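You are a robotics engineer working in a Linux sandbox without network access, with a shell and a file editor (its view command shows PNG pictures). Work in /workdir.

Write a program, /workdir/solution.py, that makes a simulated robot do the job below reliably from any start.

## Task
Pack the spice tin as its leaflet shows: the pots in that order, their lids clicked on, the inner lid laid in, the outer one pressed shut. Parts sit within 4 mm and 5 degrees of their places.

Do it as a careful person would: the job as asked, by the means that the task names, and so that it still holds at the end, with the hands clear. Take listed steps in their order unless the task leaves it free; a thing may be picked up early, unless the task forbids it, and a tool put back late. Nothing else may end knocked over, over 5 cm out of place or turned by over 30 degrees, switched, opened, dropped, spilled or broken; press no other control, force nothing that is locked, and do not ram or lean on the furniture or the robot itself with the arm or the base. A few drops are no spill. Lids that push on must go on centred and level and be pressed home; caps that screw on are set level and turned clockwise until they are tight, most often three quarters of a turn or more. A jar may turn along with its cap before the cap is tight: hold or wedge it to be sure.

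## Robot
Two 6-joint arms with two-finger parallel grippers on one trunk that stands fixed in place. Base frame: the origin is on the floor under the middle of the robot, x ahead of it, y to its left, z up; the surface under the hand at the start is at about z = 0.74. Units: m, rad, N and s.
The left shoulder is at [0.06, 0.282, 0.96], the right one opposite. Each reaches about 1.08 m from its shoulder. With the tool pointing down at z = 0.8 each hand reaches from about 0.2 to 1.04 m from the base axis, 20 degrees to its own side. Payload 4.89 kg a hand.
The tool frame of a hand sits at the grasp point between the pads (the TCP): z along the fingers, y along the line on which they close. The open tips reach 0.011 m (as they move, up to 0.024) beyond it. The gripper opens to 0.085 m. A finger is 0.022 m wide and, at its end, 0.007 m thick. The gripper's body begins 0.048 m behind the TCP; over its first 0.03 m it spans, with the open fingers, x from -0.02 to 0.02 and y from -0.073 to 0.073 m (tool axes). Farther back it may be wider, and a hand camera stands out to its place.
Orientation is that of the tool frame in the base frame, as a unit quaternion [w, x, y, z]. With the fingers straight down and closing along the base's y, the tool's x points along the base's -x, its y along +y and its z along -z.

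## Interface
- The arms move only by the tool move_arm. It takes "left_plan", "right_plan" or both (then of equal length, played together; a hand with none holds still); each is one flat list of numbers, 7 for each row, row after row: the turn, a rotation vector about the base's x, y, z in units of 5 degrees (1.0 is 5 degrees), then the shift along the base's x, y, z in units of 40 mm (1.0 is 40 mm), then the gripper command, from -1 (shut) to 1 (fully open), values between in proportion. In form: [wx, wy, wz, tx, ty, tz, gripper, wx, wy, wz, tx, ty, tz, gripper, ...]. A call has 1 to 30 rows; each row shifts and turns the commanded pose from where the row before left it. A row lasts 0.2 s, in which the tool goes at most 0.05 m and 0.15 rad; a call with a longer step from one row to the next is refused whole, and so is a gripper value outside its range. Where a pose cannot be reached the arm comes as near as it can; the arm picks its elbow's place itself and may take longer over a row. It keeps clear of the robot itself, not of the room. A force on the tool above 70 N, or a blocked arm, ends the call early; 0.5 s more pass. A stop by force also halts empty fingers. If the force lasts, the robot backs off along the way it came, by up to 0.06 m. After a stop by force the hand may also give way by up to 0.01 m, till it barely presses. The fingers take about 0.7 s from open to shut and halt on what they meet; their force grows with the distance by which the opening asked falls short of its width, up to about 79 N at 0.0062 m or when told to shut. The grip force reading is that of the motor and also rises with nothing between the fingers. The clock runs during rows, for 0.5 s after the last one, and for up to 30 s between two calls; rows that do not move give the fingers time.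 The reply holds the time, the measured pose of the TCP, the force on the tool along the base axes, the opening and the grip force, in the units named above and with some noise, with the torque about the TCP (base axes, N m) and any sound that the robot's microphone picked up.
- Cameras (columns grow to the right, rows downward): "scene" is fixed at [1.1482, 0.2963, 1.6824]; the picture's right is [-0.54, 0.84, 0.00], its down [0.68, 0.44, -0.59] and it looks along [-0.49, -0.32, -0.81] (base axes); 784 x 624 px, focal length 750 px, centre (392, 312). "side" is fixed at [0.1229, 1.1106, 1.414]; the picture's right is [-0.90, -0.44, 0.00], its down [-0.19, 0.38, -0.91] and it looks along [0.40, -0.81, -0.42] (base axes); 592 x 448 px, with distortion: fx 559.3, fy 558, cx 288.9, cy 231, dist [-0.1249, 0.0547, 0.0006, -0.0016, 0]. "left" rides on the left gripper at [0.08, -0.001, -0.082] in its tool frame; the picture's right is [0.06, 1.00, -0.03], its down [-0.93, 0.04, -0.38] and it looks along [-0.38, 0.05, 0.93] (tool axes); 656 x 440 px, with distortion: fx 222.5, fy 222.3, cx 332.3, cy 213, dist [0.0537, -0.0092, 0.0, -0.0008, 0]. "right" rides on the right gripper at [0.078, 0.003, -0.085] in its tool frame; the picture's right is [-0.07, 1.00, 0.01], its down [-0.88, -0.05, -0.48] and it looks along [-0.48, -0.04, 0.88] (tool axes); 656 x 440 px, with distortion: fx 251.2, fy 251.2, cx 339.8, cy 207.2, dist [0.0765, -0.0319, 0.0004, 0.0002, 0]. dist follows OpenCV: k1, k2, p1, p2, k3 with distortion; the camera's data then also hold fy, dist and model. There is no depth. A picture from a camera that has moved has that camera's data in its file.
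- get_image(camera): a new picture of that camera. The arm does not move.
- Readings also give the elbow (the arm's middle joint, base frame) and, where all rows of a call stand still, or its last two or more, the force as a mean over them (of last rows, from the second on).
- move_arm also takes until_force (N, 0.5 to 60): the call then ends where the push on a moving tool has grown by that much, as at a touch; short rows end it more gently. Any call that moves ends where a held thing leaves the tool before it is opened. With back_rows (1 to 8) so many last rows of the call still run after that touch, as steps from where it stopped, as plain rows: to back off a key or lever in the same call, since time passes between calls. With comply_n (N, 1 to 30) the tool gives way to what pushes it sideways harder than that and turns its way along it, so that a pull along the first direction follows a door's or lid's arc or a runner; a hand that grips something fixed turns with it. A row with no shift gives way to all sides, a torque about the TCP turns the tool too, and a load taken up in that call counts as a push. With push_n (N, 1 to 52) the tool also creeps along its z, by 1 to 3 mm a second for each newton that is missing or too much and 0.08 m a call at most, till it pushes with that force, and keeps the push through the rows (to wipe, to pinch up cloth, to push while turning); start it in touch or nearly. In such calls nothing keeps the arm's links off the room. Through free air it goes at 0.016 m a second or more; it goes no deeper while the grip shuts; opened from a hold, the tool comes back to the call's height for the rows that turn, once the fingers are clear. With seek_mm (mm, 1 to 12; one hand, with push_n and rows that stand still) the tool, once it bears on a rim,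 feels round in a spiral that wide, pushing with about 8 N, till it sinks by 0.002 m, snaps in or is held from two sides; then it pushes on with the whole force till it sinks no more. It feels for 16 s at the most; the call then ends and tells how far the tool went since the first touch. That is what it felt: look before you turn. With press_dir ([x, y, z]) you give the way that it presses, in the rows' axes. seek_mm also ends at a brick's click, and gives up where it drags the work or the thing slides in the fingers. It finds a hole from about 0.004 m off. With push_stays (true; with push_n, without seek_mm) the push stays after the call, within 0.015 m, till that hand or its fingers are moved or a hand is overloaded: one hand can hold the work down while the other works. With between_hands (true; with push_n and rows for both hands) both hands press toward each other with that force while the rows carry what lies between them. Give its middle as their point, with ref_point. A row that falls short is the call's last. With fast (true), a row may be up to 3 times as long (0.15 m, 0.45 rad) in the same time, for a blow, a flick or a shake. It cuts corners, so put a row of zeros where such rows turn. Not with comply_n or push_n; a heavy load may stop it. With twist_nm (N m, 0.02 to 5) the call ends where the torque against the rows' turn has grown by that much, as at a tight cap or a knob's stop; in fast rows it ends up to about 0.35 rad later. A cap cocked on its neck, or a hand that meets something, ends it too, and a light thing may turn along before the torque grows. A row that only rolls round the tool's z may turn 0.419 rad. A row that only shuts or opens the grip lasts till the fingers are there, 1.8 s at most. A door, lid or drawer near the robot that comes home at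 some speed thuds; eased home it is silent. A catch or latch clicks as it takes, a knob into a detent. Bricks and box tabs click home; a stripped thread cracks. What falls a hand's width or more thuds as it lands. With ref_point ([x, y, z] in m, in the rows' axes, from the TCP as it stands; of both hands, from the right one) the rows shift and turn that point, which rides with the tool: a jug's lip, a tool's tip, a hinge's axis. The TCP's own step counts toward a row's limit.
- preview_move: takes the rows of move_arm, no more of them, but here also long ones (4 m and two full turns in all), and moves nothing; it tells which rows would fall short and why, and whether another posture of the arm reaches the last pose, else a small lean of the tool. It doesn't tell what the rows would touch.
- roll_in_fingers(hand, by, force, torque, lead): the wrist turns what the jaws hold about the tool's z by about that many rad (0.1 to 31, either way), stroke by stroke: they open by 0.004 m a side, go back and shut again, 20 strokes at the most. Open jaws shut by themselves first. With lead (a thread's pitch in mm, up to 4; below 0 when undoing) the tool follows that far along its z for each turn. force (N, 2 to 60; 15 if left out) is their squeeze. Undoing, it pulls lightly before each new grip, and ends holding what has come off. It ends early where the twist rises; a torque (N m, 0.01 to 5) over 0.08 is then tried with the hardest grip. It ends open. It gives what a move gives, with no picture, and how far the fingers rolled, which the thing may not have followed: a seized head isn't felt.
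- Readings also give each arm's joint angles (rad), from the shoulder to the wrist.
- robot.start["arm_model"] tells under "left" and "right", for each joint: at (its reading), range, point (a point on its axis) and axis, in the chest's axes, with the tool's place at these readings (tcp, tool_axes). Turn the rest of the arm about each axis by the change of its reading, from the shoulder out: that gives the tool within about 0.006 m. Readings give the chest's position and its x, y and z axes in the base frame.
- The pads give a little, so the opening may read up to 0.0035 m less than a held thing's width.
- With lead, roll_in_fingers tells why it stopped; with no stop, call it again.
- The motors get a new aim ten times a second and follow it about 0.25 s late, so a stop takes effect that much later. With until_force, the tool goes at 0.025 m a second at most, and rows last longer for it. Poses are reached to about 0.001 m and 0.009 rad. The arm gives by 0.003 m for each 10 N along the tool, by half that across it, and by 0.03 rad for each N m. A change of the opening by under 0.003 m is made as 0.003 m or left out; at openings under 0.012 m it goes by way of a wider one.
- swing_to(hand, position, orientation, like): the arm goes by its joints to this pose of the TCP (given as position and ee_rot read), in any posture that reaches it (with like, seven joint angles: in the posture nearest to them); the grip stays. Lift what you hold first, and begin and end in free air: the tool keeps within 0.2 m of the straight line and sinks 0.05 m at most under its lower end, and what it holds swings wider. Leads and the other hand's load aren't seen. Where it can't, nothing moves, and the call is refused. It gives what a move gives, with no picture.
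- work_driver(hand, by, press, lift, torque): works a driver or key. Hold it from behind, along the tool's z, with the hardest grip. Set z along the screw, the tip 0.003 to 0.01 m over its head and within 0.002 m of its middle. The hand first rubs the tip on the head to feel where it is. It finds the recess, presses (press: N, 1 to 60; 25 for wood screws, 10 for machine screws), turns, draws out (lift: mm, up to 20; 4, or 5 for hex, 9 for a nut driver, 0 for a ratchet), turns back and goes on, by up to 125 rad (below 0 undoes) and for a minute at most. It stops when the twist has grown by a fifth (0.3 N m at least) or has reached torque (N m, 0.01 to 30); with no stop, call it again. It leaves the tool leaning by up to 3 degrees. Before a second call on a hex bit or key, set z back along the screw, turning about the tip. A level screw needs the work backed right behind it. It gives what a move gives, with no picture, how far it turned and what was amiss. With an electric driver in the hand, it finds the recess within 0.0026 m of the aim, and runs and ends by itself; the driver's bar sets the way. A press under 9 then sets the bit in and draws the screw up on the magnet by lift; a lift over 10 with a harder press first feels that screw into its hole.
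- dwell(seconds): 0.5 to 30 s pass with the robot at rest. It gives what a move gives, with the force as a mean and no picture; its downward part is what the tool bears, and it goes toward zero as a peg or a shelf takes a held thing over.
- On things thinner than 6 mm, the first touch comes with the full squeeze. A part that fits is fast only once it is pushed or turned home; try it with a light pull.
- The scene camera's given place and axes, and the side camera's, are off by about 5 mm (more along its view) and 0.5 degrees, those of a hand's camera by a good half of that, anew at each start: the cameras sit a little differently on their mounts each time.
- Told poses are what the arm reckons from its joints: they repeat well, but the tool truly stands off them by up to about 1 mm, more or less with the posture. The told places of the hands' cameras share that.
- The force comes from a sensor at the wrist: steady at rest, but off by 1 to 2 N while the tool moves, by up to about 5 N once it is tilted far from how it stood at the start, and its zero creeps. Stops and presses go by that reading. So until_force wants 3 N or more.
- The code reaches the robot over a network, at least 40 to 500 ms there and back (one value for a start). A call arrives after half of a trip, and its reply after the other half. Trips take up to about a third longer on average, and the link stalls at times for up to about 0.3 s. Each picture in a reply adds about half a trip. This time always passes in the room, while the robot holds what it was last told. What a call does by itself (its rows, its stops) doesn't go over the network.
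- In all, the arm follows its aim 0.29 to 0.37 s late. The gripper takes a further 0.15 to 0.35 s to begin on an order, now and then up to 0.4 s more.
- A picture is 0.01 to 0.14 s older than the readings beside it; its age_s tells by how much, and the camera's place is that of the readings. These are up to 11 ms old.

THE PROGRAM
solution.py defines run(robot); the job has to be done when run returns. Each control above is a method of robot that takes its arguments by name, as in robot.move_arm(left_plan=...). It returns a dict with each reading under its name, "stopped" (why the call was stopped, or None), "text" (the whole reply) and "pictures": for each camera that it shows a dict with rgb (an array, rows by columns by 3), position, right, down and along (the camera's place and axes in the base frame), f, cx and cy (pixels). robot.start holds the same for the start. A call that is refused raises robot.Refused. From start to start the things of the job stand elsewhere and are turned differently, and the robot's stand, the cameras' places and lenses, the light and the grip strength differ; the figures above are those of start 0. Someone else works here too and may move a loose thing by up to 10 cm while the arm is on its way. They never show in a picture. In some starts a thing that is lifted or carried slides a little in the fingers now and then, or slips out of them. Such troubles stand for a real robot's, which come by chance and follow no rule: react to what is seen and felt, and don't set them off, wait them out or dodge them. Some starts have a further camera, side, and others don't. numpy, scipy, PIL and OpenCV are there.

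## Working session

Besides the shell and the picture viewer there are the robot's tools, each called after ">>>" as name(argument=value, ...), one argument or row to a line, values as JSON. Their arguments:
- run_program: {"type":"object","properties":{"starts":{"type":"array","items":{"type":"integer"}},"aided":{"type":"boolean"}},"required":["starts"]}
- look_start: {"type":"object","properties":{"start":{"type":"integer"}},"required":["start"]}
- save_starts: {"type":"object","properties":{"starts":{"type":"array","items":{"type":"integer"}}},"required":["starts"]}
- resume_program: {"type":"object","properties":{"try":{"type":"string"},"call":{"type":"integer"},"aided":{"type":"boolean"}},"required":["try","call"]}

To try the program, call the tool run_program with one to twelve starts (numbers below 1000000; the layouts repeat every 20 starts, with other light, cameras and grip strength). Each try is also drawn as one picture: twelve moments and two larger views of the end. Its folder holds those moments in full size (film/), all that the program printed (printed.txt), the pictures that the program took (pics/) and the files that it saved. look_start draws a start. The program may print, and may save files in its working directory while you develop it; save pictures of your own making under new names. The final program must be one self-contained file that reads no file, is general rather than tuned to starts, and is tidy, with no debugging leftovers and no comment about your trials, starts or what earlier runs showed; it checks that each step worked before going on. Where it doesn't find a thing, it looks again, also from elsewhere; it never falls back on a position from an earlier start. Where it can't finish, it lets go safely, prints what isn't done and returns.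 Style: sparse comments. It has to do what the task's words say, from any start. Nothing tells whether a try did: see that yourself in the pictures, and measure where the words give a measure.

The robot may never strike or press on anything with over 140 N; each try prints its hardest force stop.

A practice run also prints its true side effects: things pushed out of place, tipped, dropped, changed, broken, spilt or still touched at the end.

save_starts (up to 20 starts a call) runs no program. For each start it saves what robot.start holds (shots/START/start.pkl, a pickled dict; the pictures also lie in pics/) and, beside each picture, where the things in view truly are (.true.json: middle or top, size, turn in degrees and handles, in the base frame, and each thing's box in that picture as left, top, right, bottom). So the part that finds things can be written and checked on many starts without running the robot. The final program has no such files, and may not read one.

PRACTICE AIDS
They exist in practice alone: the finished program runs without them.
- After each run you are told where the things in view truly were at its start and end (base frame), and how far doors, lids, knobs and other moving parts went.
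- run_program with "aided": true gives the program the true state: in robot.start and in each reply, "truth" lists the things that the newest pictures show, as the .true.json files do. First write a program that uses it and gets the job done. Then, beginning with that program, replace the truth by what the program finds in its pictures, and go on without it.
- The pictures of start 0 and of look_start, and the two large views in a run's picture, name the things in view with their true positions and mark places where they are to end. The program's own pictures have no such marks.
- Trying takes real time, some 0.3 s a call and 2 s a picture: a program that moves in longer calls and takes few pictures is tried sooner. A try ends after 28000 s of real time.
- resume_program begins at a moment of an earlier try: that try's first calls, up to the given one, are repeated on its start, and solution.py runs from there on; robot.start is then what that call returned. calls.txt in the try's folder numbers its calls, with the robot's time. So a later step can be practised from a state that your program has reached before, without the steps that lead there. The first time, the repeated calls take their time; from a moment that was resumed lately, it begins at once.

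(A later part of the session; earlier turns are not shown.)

View /workdir/tmp/a.png

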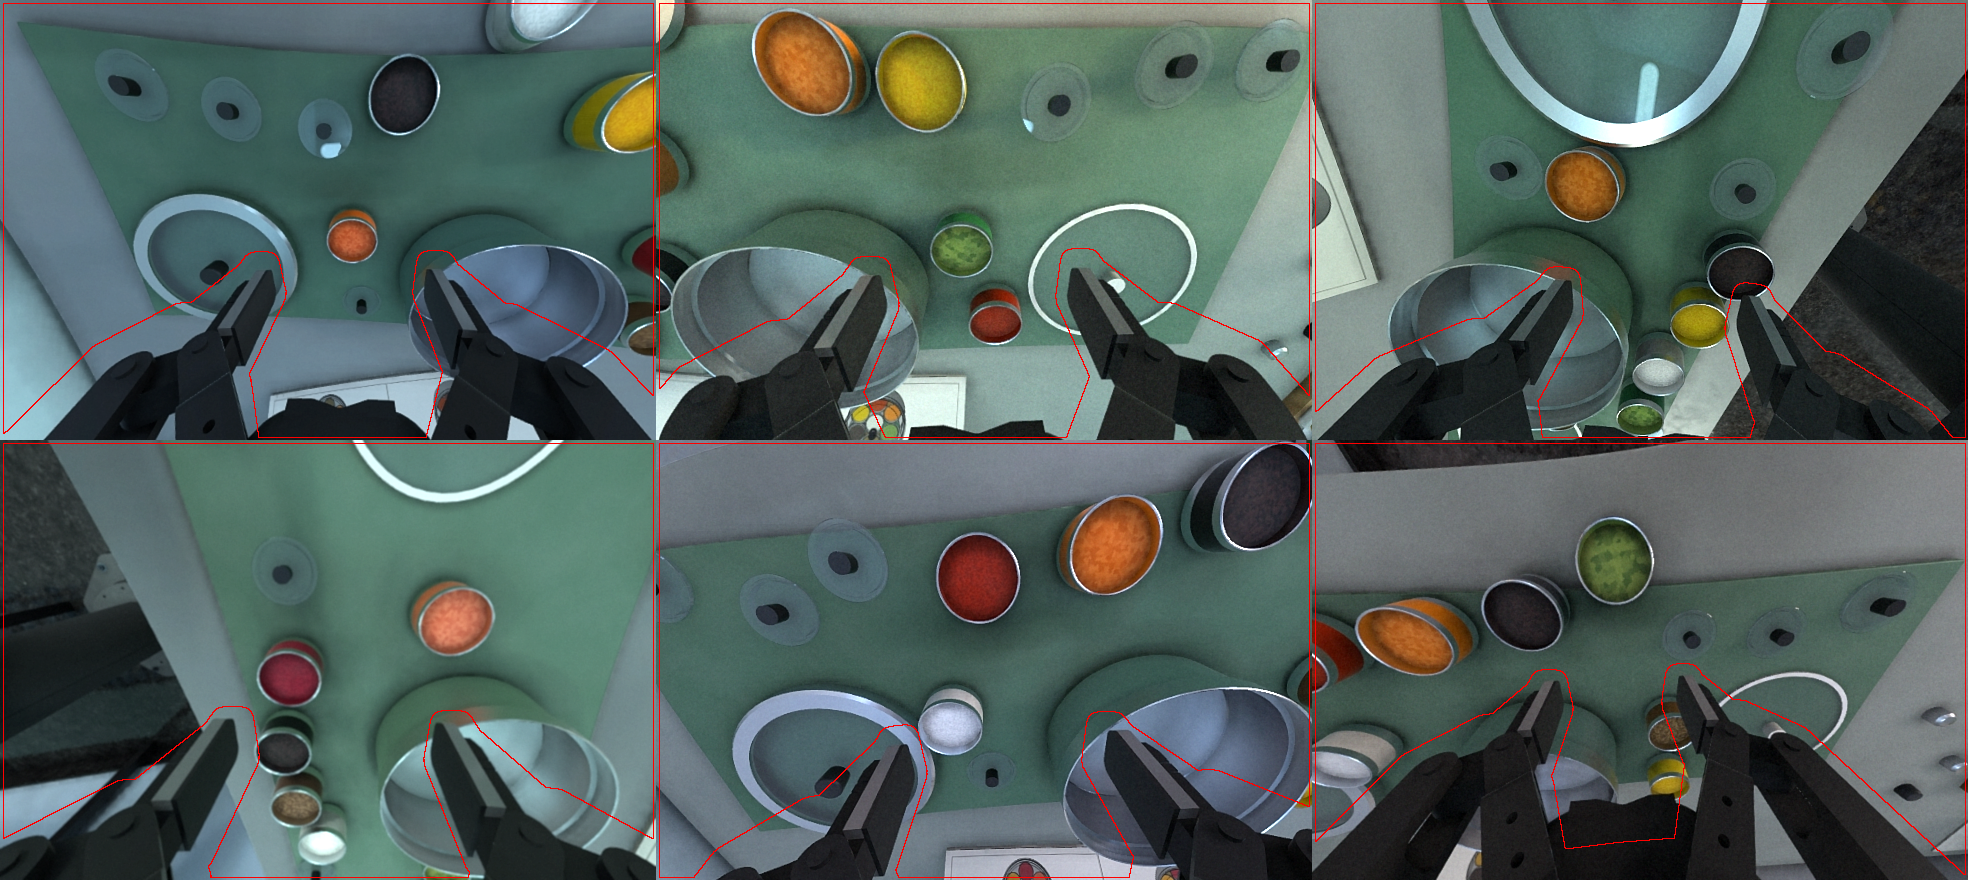

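```bash
cd /workdir && ls -la . src tmp runs && cat src/a_geometry.py
```

```text
.:
total 36
drwxr-xr-x  8 agent agent 4096 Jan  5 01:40 .
drwxr-xr-x 22 root  root  4096 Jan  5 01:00 ..
drwxr-xr-x  2 agent agent 4096 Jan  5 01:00 pics
drwxr-xr-x 15 agent agent 4096 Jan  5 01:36 runs
drwxr-xr-x 22 agent agent 4096 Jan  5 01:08 shots
-rw-r--r--  1 agent agent 3980 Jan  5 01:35 solution.py
drwxr-xr-x  2 agent agent 4096 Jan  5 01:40 src
drwxr-xr-x  3 agent agent 4096 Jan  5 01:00 start0
drwxr-xr-x  2 agent agent 4096 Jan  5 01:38 tmp

runs:
total 60
drwxr-xr-x 15 agent agent 4096 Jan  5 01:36 .
drwxr-xr-x  8 agent agent 4096 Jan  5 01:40 ..
drwxr-xr-x  3 agent agent 4096 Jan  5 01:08 002_start1
drwxr-xr-x  4 agent agent 4096 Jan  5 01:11 003_start0
drwxr-xr-x  4 agent agent 4096 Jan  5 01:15 004_start0
drwxr-xr-x  4 agent agent 4096 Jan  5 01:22 005_start0
drwxr-xr-x  4 agent agent 4096 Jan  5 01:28 006_start0
drwxr-xr-x  4 agent agent 4096 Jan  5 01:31 007_start0
drwxr-xr-x  4 agent agent 4096 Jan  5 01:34 008_start0
drwxr-xr-x  4 agent agent 4096 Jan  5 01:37 009_start10
drwxr-xr-x  4 agent agent 4096 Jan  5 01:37 009_start13
drwxr-xr-x  4 agent agent 4096 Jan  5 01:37 009_start2
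drwxr-xr-x  4 agent agent 4096 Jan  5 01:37 009_start3
drwxr-xr-x  4 agent agent 4096 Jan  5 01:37 009_start5
drwxr-xr-x  4 agent agent 4096 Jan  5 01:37 009_start6

src:
total 16
drwxr-xr-x 2 agent agent 4096 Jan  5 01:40 .
drwxr-xr-x 8 agent agent 4096 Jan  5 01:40 ..
-rw-r--r-- 1 agent agent 8148 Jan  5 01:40 a_geometry.py

tmp:
total 4912
drwxr-xr-x 2 agent agent    4096 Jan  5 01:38 .
drwxr-xr-x 8 agent agent    4096 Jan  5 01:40 ..
-rw-r--r-- 1 agent agent 2483845 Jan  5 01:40 a.png
-rw-r--r-- 1 agent agent     347 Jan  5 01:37 data.py
-rw-r--r-- 1 agent agent    1584 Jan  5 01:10 geo.py
-rw-r--r-- 1 agent agent    1961 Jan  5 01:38 leafgeo.py
-rw-r--r-- 1 agent agent 2506415 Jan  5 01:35 m1.png
-rw-r--r-- 1 agent agent     442 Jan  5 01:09 mont.py
-rw-r--r-- 1 agent agent     309 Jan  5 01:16 rect.py
-rw-r--r-- 1 agent agent     576 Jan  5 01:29 top.py
-rw-r--r-- 1 agent agent    2139 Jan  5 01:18 xlib.py
"""Packs the spice tin as its leaflet shows, guided by the two hand cameras and by touch."""
from collections import namedtuple

import cv2
import numpy as np
from scipy import ndimage
from scipy.optimize import linear_sum_assignment, minimize
from scipy.spatial import ConvexHull
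from scipy.spatial.transform import Rotation

MM = 0.001
UP = np.array([0.0, 0.0, 1.0])
DOWN = np.diag([-1.0, 1.0, -1.0])


class Trouble(Exception):
    """A step has not worked out."""


def turn(vector):
    return Rotation.from_rotvec(vector).as_matrix()


def heading(angle):
    angle = np.asarray(angle, float)
    return np.stack([np.cos(angle), np.sin(angle), np.zeros_like(angle)], -1)


def apart(a, b):
    return float(np.hypot(a[0] - b[0], a[1] - b[1]))


def at_height(point, z):
    return np.array([point[0], point[1], z])


def wrap(angle):
    return (angle + np.pi) % (2 * np.pi) - np.pi


# ---------------------------------------------------------------- the kit

# The kit's proportions in mm, heights from a part's foot. Its scale is measured at each start.
# A circle shows as a bright "line", or as the outline of a "dark" or "light" cylinder from low to high.
Circle = namedtuple("Circle", "shows radius high low width", defaults=(0.0, 1.3))
Shape = namedtuple("Shape", "radius body height grip_width circles")
SHAPES = {
    "tin": Shape(86.0, 67.7, 67.7, 0.0, [Circle("line", 85.3, 67.5), Circle("line", 81.8, 53.0, width=3.0)]),
    "pot": Shape(26.0, 33.4, 33.4, 52.0, [Circle("line", 25.2, 33.1)]),
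    "pot lid": Shape(25.5, 8.3, 19.5, 14.0, [Circle("dark", 6.7, 19.5, 8.3), Circle("light", 25.4, 7.8, 6.5)]),
    "inner lid": Shape(82.0, 2.8, 15.0, 20.0, [Circle("line", 79.7, 2.8, width=4.6), Circle("light", 9.6, 15.0, 2.8)]),
    "outer lid": Shape(88.5, 14.8, 31.0, 24.0, [Circle("light", 88.0, 13.0, 0.0), Circle("dark", 11.5, 31.0, 14.8)]),
}
TIN_FLOOR, TIN_BORE, TIN_LEDGE, TIN_MOUTH = 4.0, 80.0, 53.0, 83.5


class Thing:
    """A part of the kit: the middle of its foot and the way its axis points."""

    def __init__(self, kind, foot, unit, axis=UP, spice=None):
        self.kind, self.shape, self.unit, self.spice = kind, SHAPES[kind], unit, spice
        self.foot, self.axis = np.array(foot, float), np.array(axis, float)

    def __str__(self):
        return f"{self.spice} pot" if self.spice else self.kind

    def copy(self, foot=None, axis=None):
        return Thing(self.kind, self.foot if foot is None else foot, self.unit,
                     self.axis if axis is None else axis, self.spice)

    @property
    def radius(self):
        return self.shape.radius * self.unit

    @property
    def top(self):
        return self.level(self.shape.height)

    @property
    def tilt(self):
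        return np.degrees(np.arccos(np.clip(self.axis[2], -1, 1)))

    @property
    def frame(self):
        hinge = np.cross(UP, self.axis)
        return turn(hinge / max(np.linalg.norm(hinge), 1e-9) * np.radians(self.tilt))

    def level(self, height):
        return self.foot + self.axis * height * self.unit

    def distance(self, points):
        """How far points keep from the space under this thing's upper faces."""
        out = np.hypot(*(points[:, :2] - self.level(self.shape.body / 2)[:2]).T)
        slant = self.radius * np.sin(np.radians(self.tilt))
        high = points[:, 2] - self.foot[2] - slant
        shape, unit = self.shape, self.unit
        if self.kind == "tin":
            rings = [(TIN_MOUTH, shape.radius, shape.height), (TIN_BORE, shape.radius, TIN_LEDGE)]
        else:
            rings = [(-1e3, shape.radius, shape.body), (-1e3, shape.grip_width / 2, shape.height)]
        return np.min([np.max([inner * unit - out, out - outer * unit, high - top * unit], 0)
                       for inner, outer, top in rings], 0)


# ---------------------------------------------------------------- the gripper

def tip_reach(gap):
    """How far the fingertips stand beyond the TCP; they swing on links of 57.5 mm."""
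    return np.sqrt(0.0575 ** 2 - (gap / 2 - 0.0057) ** 2) - 0.033


def gripper_solids(gap):
    """Corners of the convex pieces of the gripper, in the tool's frame."""
    y, z = gap / 2 / MM, tip_reach(gap) / MM
    pieces = [[(11, y, z), (11, y + 7.5, z), (11, y + 7.5, z - 38), (11, y, z - 38)],
              [(8, y, z - 3), (8, y + 9, z - 3), (9, y + 21, z - 38), (9, y, z - 38)],
              [(19, y + 1, z - 39), (19, y + 14, z - 39), (14, y + 32, z - 48), (14, 62 + y / 4, -62 - y / 2),
               (19, 38, -95), (19, 7, -80)],
              [(18, 0, -62), (18, 20, -62), (30, 30, -85), (38, 30, -130), (38, 0, -130), (34, 0, -85)]]
    return [np.vstack([np.array(piece) * [face, side, 1] for face in (1, -1)]) * MM
            for piece in pieces for side in (1, -1)]


def gripper_points(gap, camera):
    """Points spread over the gripper and its camera, in the tool's frame."""
    box = camera + 0.022 * np.array([(x, y, z) for x in (-1, 1) for y in (-1.2, 1.2) for z in (-1, 0.8)])
    points = []
    for corners in gripper_solids(gap) + [box]:
        a, b = np.triu_indices(len(corners), 1)
        points += [corners] + [corners[a] + share * (corners[b] - corners[a]) for share in (0.25, 0.5, 0.75)]
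    return np.vstack(points)


# ---------------------------------------------------------------- pictures

def camera_pose(picture):
    left, _, right = np.linalg.svd(np.array([picture["right"], picture["down"], picture["along"]], float).T)
    return np.array(picture["position"], float), left @ right


class Mount:
    """Where a hand's camera is said to sit on the tool, and the correction found for that."""

    def __init__(self, picture, tcp, tool):
        place, axes = camera_pose(picture)
        self.place, self.axes = tool.T @ (place - tcp), tool.T @ axes
        self.error = np.zeros(6)


class View:
    """A hand camera's picture, with the parts that the hand itself hides masked off."""

    def __init__(self, picture, mount, gap):
        self.mount, self.told = mount, camera_pose(picture)
        self.tool = self.told[1] @ mount.axes.T
        self.tcp = self.told[0] - self.tool @ mount.place
        self.focal = np.array([picture["f"], picture.get("fy", picture["f"])], float)
        self.centre = np.array([picture["cx"], picture["cy"]], float) - 0.5
        self.lens = np.array(picture.get("dist", np.zeros(5)), float)
        self.rgb = cv2.GaussianBlur(np.asarray(picture["rgb"], np.float32), (0, 0), 0.6)
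        self.correct()
        self.clear = np.zeros(self.rgb.shape[:2], np.uint8)
        self.clear[3:-3, 3:-3] = 1
        for corners in gripper_solids(gap):
            self.hide(corners @ self.tool.T + self.tcp, 5 if mount.error.any() else 11)

    def correct(self):
        self.place = self.told[0] + self.told[1] @ self.mount.error[:3]
        self.axes = self.told[1] @ turn(self.mount.error[3:])

    def hide(self, points, margin):
        outline = cv2.convexHull(self.project(points).round().astype(np.int32))
        cv2.fillConvexPoly(self.clear, outline, 0)
        cv2.polylines(self.clear, [outline], True, 0, 2 * margin)

    def project(self, points):
        local = (points - self.place) @ self.axes
        x, y = np.moveaxis(local[..., :2] / np.maximum(local[..., 2:], 1e-3), -1, 0)
        k1, k2, p1, p2, k3 = self.lens
        r = x * x + y * y
        inside, r = r < 3.5, np.minimum(r, 3.5)
        gain = 1 + r * (k1 + r * (k2 + r * k3))
        return np.stack([x * gain + inside * (2 * p1 * x * y + p2 * (r + 2 * x * x)),
                         y * gain + inside * (2 * p2 * x * y + p1 * (r + 2 * y * y))], -1) * self.focal + self.centre

    def pixels(self, where):
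        """The colours at these pixels, and whether they are in plain view."""
        flat = where.reshape(-1, where.shape[-2], 2).astype(np.float32)
        colours = cv2.remap(self.rgb, flat, None, cv2.INTER_LINEAR, borderMode=cv2.BORDER_REPLICATE)
        seen = cv2.remap(self.clear, flat, None, cv2.INTER_NEAREST) > 0
        return colours.reshape(where.shape[:-1] + (3,)), seen.reshape(where.shape[:-1])

    def sample(self, points):
        return self.pixels(self.project(points))
```

```bash
cd /workdir && cat tmp/xlib.py tmp/geo.py tmp/rect.py tmp/data.py tmp/mont.py; cat solution.py
```

```text
import numpy as np, time
from scipy.spatial.transform import Rotation as Rot
DOWN=Rot.from_quat([0,1,0,0])
def ori(yaw=0,tilt=0): return Rot.from_euler('z',yaw,degrees=True)*Rot.from_euler('y',-tilt,degrees=True)*DOWN
def tip(g): return 0.011+np.sqrt(0.0575**2-(g/2-0.0057)**2)-0.044
class H:
    def __init__(s,robot,h):
        s.robot=robot;s.h=h;s.r=robot.start
        if h+'_position' not in s.r: s.r=robot.dwell(seconds=0.5)
        s.g=s.r[h+'_finger_gap'];s.sync()
    def meas(s):
        q=s.r[s.h+'_ee_rot']
        return np.array(s.r[s.h+'_position']),Rot.from_quat([q[1],q[2],q[3],q[0]])
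    def sync(s): s.p,s.R=s.meas()
    def show(s,tag=''):
        r=s.r;h=s.h;p,R=s.meas()
        extra={k:v for k,v in r.items() if not k.startswith(('left','right','chest')) and k not in('text','truth','pictures','time') and not k.startswith('stopped in') and v}
        print(tag,'t',r['time'],'p',p,'err mm',np.round((p-s.p)*1e3,1),'rot',np.round((R*s.R.inv()).as_rotvec(degrees=True),2),'F',r[h+'_contact_force'],'M',r[h+'_moment'],'gap',r[h+'_finger_gap'],r[h+'_finger_force'],str(extra)[:170] if extra else '')
    def go(s,p=None,R=None,g=None,step=0.04,still=0,tag='',d=None,n=1,**kw):
        if d is not None: p=s.p+d
        p=s.p if p is None else np.array(p,float); R=s.R if R is None else R
        if g is not None: s.g=g
        w=(R*s.R.inv()).as_rotvec(); d=p-s.p
        n=min(30-still,max(n,int(max(np.linalg.norm(w)/0.14,np.linalg.norm(d)/step))+1))
        gc=float(np.clip(s.g/0.085*2-1,-1,1))
        row=list(np.degrees(w)/5/n)+list(d/0.04/n)+[gc]
        s.r=s.robot.move_arm(**{s.h+'_plan':[float(x) for x in row*n+[0,0,0,0,0,0,gc]*still]},**kw)
        s.p,s.R=p,R
        s.show(tag)
        if s.r['stopped'] or kw: s.sync()
        return s.r
    def wait(s,t=0.5,tag='dwell'):
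        s.r=s.robot.dwell(seconds=t); s.show(tag)
    def shot(s,c=None,name=None):
        r=s.robot.get_image(camera=c or s.h)
        if name:
            for t in r.get('truth',[]):
                if name in t['name']: print('   truth',t)
        return r
def find(T,name): return [t for t in T if name in t['name']][0]
import numpy as np, cv2, json, pickle
from PIL import Image
def load(path):
    d=json.load(open(path[:-4]+'.json')); d['rgb']=np.array(Image.open(path).convert('RGB')); return d
class Cam:
    def __init__(s,p):
        s.rgb=p['rgb']; s.o=np.array(p['position'],float)
        R=np.array([p['right'],p['down'],p['along']],float)
        u,_,v=np.linalg.svd(R); s.R=u@v
        s.K=np.array([[p['f'],0,p['cx']],[0,p.get('fy',p['f']),p['cy']],[0,0,1.]])
        s.d=np.array(p.get('dist',np.zeros(5)),float)
    def proj(s,P):
        P=np.asarray(P,float); q=(P-s.o)@s.R.T
        x=q[...,0]/q[...,2]; y=q[...,1]/q[...,2]; r=x*x+y*y; k1,k2,p1,p2,k3=s.d
        g=1+r*(k1+r*(k2+r*k3))
        return np.stack([s.K[0,0]*(x*g+2*p1*x*y+p2*(r+2*x*x))+s.K[0,2], s.K[1,1]*(y*g+p1*(r+2*y*y)+2*p2*x*y)+s.K[1,2]],-1)
    def ray(s,uv):
        uv=np.asarray(uv,float)
        n=cv2.undistortPoints(uv.reshape(-1,1,2),s.K,s.d).reshape(-1,2)
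        r=np.c_[n,np.ones(len(n))]@s.R
        return (r/np.linalg.norm(r,axis=1)[:,None]).reshape(uv.shape[:-1]+(3,))
    def onz(s,uv,z):
        r=s.ray(uv); return s.o+r*((z-s.o[2])/r[...,2])[...,None]
def tri(obs):
    A=np.zeros((3,3));b=np.zeros(3)
    for c,uv in obs:
        r=c.ray(uv);M=np.eye(3)-np.outer(r,r);A+=M;b+=M@c.o
    return np.linalg.solve(A,b)
def truth(s):
    d=pickle.load(open(f'/workdir/shots/{s}/start.pkl','rb'))
    th={}
    for c in d['pictures']:
        for t in json.load(open(f'/workdir/shots/{s}/pics/000_{c}.true.json'))['things']:
            th[(t['name'],tuple(t['centre']))]=t
    return d,list(th.values())
import sys; sys.path.insert(0,'/workdir/tmp')
from geo import *
def rect(c,xy,z,half,res):
    a=np.arange(-half,half,res)
    X,Y=np.meshgrid(xy[0]-a,xy[1]-a,indexing='ij')
    uv=c.proj(np.stack([X,Y,np.full_like(X,z)],-1)).astype(np.float32)
    return cv2.remap(c.rgb,uv[...,0],uv[...,1],cv2.INTER_CUBIC)
import pickle,glob,numpy as np
from PIL import Image
def getlog(d):
    log=pickle.load(open(d+'/log.pkl','rb'))
    fs=[f for f in sorted(glob.glob(d+'/pics/*.png')) if '/000_' not in f]
    assert len(fs)==len(log),(len(fs),len(log))
    for f,l in zip(fs,log): l['pic']['rgb']=np.array(Image.open(f).convert('RGB')); l['file']=f
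    return log
import sys
from PIL import Image
def mont(files,cols,w,out):
    ims=[Image.open(f).convert('RGB') for f in files]
    h=int(w*ims[0].height/ims[0].width)
    rows=(len(ims)+cols-1)//cols
    M=Image.new('RGB',(cols*w,rows*h))
    for i,im in enumerate(ims):
        M.paste(im.resize((w,h),Image.LANCZOS),((i%cols)*w,(i//cols)*h))
    M.save(out)
if __name__=='__main__':
    mont(sys.argv[4:],int(sys.argv[2]),int(sys.argv[3]),sys.argv[1])
import numpy as np, time
from scipy.spatial.transform import Rotation as Rot
DOWN=Rot.from_quat([0,1,0,0])
def ori(yaw=0,tilt=0): return Rot.from_euler('z',yaw,degrees=True)*Rot.from_euler('y',-tilt,degrees=True)*DOWN
def tip(g): return 0.011+np.sqrt(0.0575**2-(g/2-0.0057)**2)-0.044
class H:
    def __init__(s,robot,h):
        s.robot=robot;s.h=h;s.r=robot.start
        if h+'_position' not in s.r: s.r=robot.dwell(seconds=0.5)
        s.g=s.r[h+'_finger_gap'];s.sync()
    def meas(s):
        q=s.r[s.h+'_ee_rot']
        return np.array(s.r[s.h+'_position']),Rot.from_quat([q[1],q[2],q[3],q[0]])
    def sync(s): s.p,s.R=s.meas()
    def show(s,tag=''):
        r=s.r;h=s.h;p,R=s.meas()
        extra={k:v for k,v in r.items() if not k.startswith(('left','right','chest')) and k not in('text','truth','pictures','time') and not k.startswith('stopped in') and v}
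        print(tag,'t',r['time'],'p',p,'err mm',np.round((p-s.p)*1e3,1),'rot',np.round((R*s.R.inv()).as_rotvec(degrees=True),2),'F',r[h+'_contact_force'],'M',r[h+'_moment'],'gap',r[h+'_finger_gap'],r[h+'_finger_force'],str(extra)[:170] if extra else '')
    def go(s,p=None,R=None,g=None,step=0.04,still=0,tag='',d=None,n=1,**kw):
        if d is not None: p=s.p+d
        p=s.p if p is None else np.array(p,float); R=s.R if R is None else R
        if g is not None: s.g=g
        w=(R*s.R.inv()).as_rotvec(); d=p-s.p
        n=min(30-still,max(n,int(max(np.linalg.norm(w)/0.14,np.linalg.norm(d)/step))+1))
        gc=float(np.clip(s.g/0.085*2-1,-1,1))
        row=list(np.degrees(w)/5/n)+list(d/0.04/n)+[gc]
        s.r=s.robot.move_arm(**{s.h+'_plan':[float(x) for x in row*n+[0,0,0,0,0,0,gc]*still]},**kw)
        s.p,s.R=p,R
        s.show(tag)
        if s.r['stopped'] or kw: s.sync()
        return s.r
    def wait(s,t=0.5,tag='dwell'):
        s.r=s.robot.dwell(seconds=t); s.show(tag)
    def shot(s,c=None,name=None):
        r=s.robot.get_image(camera=c or s.h)
        if name:
            for t in r.get('truth',[]):
                if name in t['name']: print('   truth',t)
        return r
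def find(T,name): return [t for t in T if name in t['name']][0]
import pickle
H.show=lambda s,tag='': print(tag,s.r['stopped']) if s.r['stopped'] else None
def run(robot):
    L=H(robot,'left');R=H(robot,'right')
    T=robot.start['truth']; log=[]
    tin=np.array(find(T,'tin')['centre']); z0=find(T,'tin')['foot_top_z'][0]
    def shot(h,tag):
        r=h.shot(); p=dict(r['pictures'][h.h]); p.pop('rgb')
        log.append(dict(tag=tag,hand=h.h,pic=p,truth=r['truth'],read={k:v for k,v in h.r.items() if k.startswith(h.h)}))
    def reach(h,p): return np.hypot(p[0]-0.06,p[1]-(0.42 if h is L else -0.42))
    for x in (0.56,0.78):
        L.go([x,0.24,1.05],DOWN,still=1);R.go([x,-0.24,1.05],DOWN,still=1)
        shot(L,'survey');shot(R,'survey')
    L.go([0.40,0.285,1.05])
    R.go([min(tin[0]+0.1,0.92),tin[1]-0.1,1.02],ori(0,32),still=1);shot(R,'leaflet')
    for h,sg in ((R,-1),(L,1)):
        c=[tin[0]-0.1,tin[1]+sg*0.14,z0+0.14]
        h.go([c[0],c[1],1.0],DOWN)
        for yaw in (-100,0,100):
            h.go(c,ori(yaw),still=1);shot(h,'calib')
        h.go(c,DOWN,g=0.07)
        ok=[t for t in T if sg*(t['centre'][1]-tin[1])>0 and reach(h,t['centre'])<0.82 and t['centre'][1]>tin[1]-0.33]
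        pots=sorted([t for t in ok if t['name'].endswith('pot')],key=lambda t:t['foot_top_z'][0]-0.001*('white' in t['name'] or 'black' in t['name']))[:3]
        for t in pots+[t for t in ok if 'pot lid' in t['name']][:2]+[t for t in ok if 'inner' in t['name']]:
            c=t['centre']
            h.go([c[0]+0.06,c[1],z0+0.115],still=1);shot(h,'A '+str(c))
            h.go([c[0],c[1],z0+0.10],still=1);shot(h,'B '+str(c))
        if sg>0:
            tgt=h.p.copy()
            for k in range(6):
                e=tgt-h.meas()[0]; print('settle',np.round(e*1e3,1)); h.go(d=e,still=1)
        h.go(d=[0,0,0.1]); h.go([0.40,sg*0.285,1.05],g=0.085)
    pickle.dump(log,open('log.pkl','wb'))
```

```bash
cd /workdir && ls runs/009_start2/pics | head -50 && python tmp/mont.py tmp/m1.png 3 656 $(ls runs/009_start2/pics/*.png | grep -v '/000_' | head -12)
```

```text
000_left.json
000_left.png
000_right.json
000_right.png
000_scene.json
000_scene.png
000_side.json
000_side.png
003_left.json
003_left.png
004_right.json
004_right.png
008_left.json
008_left.png
009_right.json
009_right.png
013_right.json
013_right.png
017_right.json
017_right.png
019_right.json
019_right.png
022_right.json
022_right.png
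026_right.json
026_right.png
028_right.json
028_right.png
030_right.json
030_right.png
032_right.json
032_right.png
035_right.json
035_right.png
037_right.json
037_right.png
040_right.json
040_right.png
042_right.json
042_right.png
044_right.json
044_right.png
047_right.json
047_right.png
053_left.json
053_left.png
056_left.json
056_left.png
058_left.json
058_left.png
```

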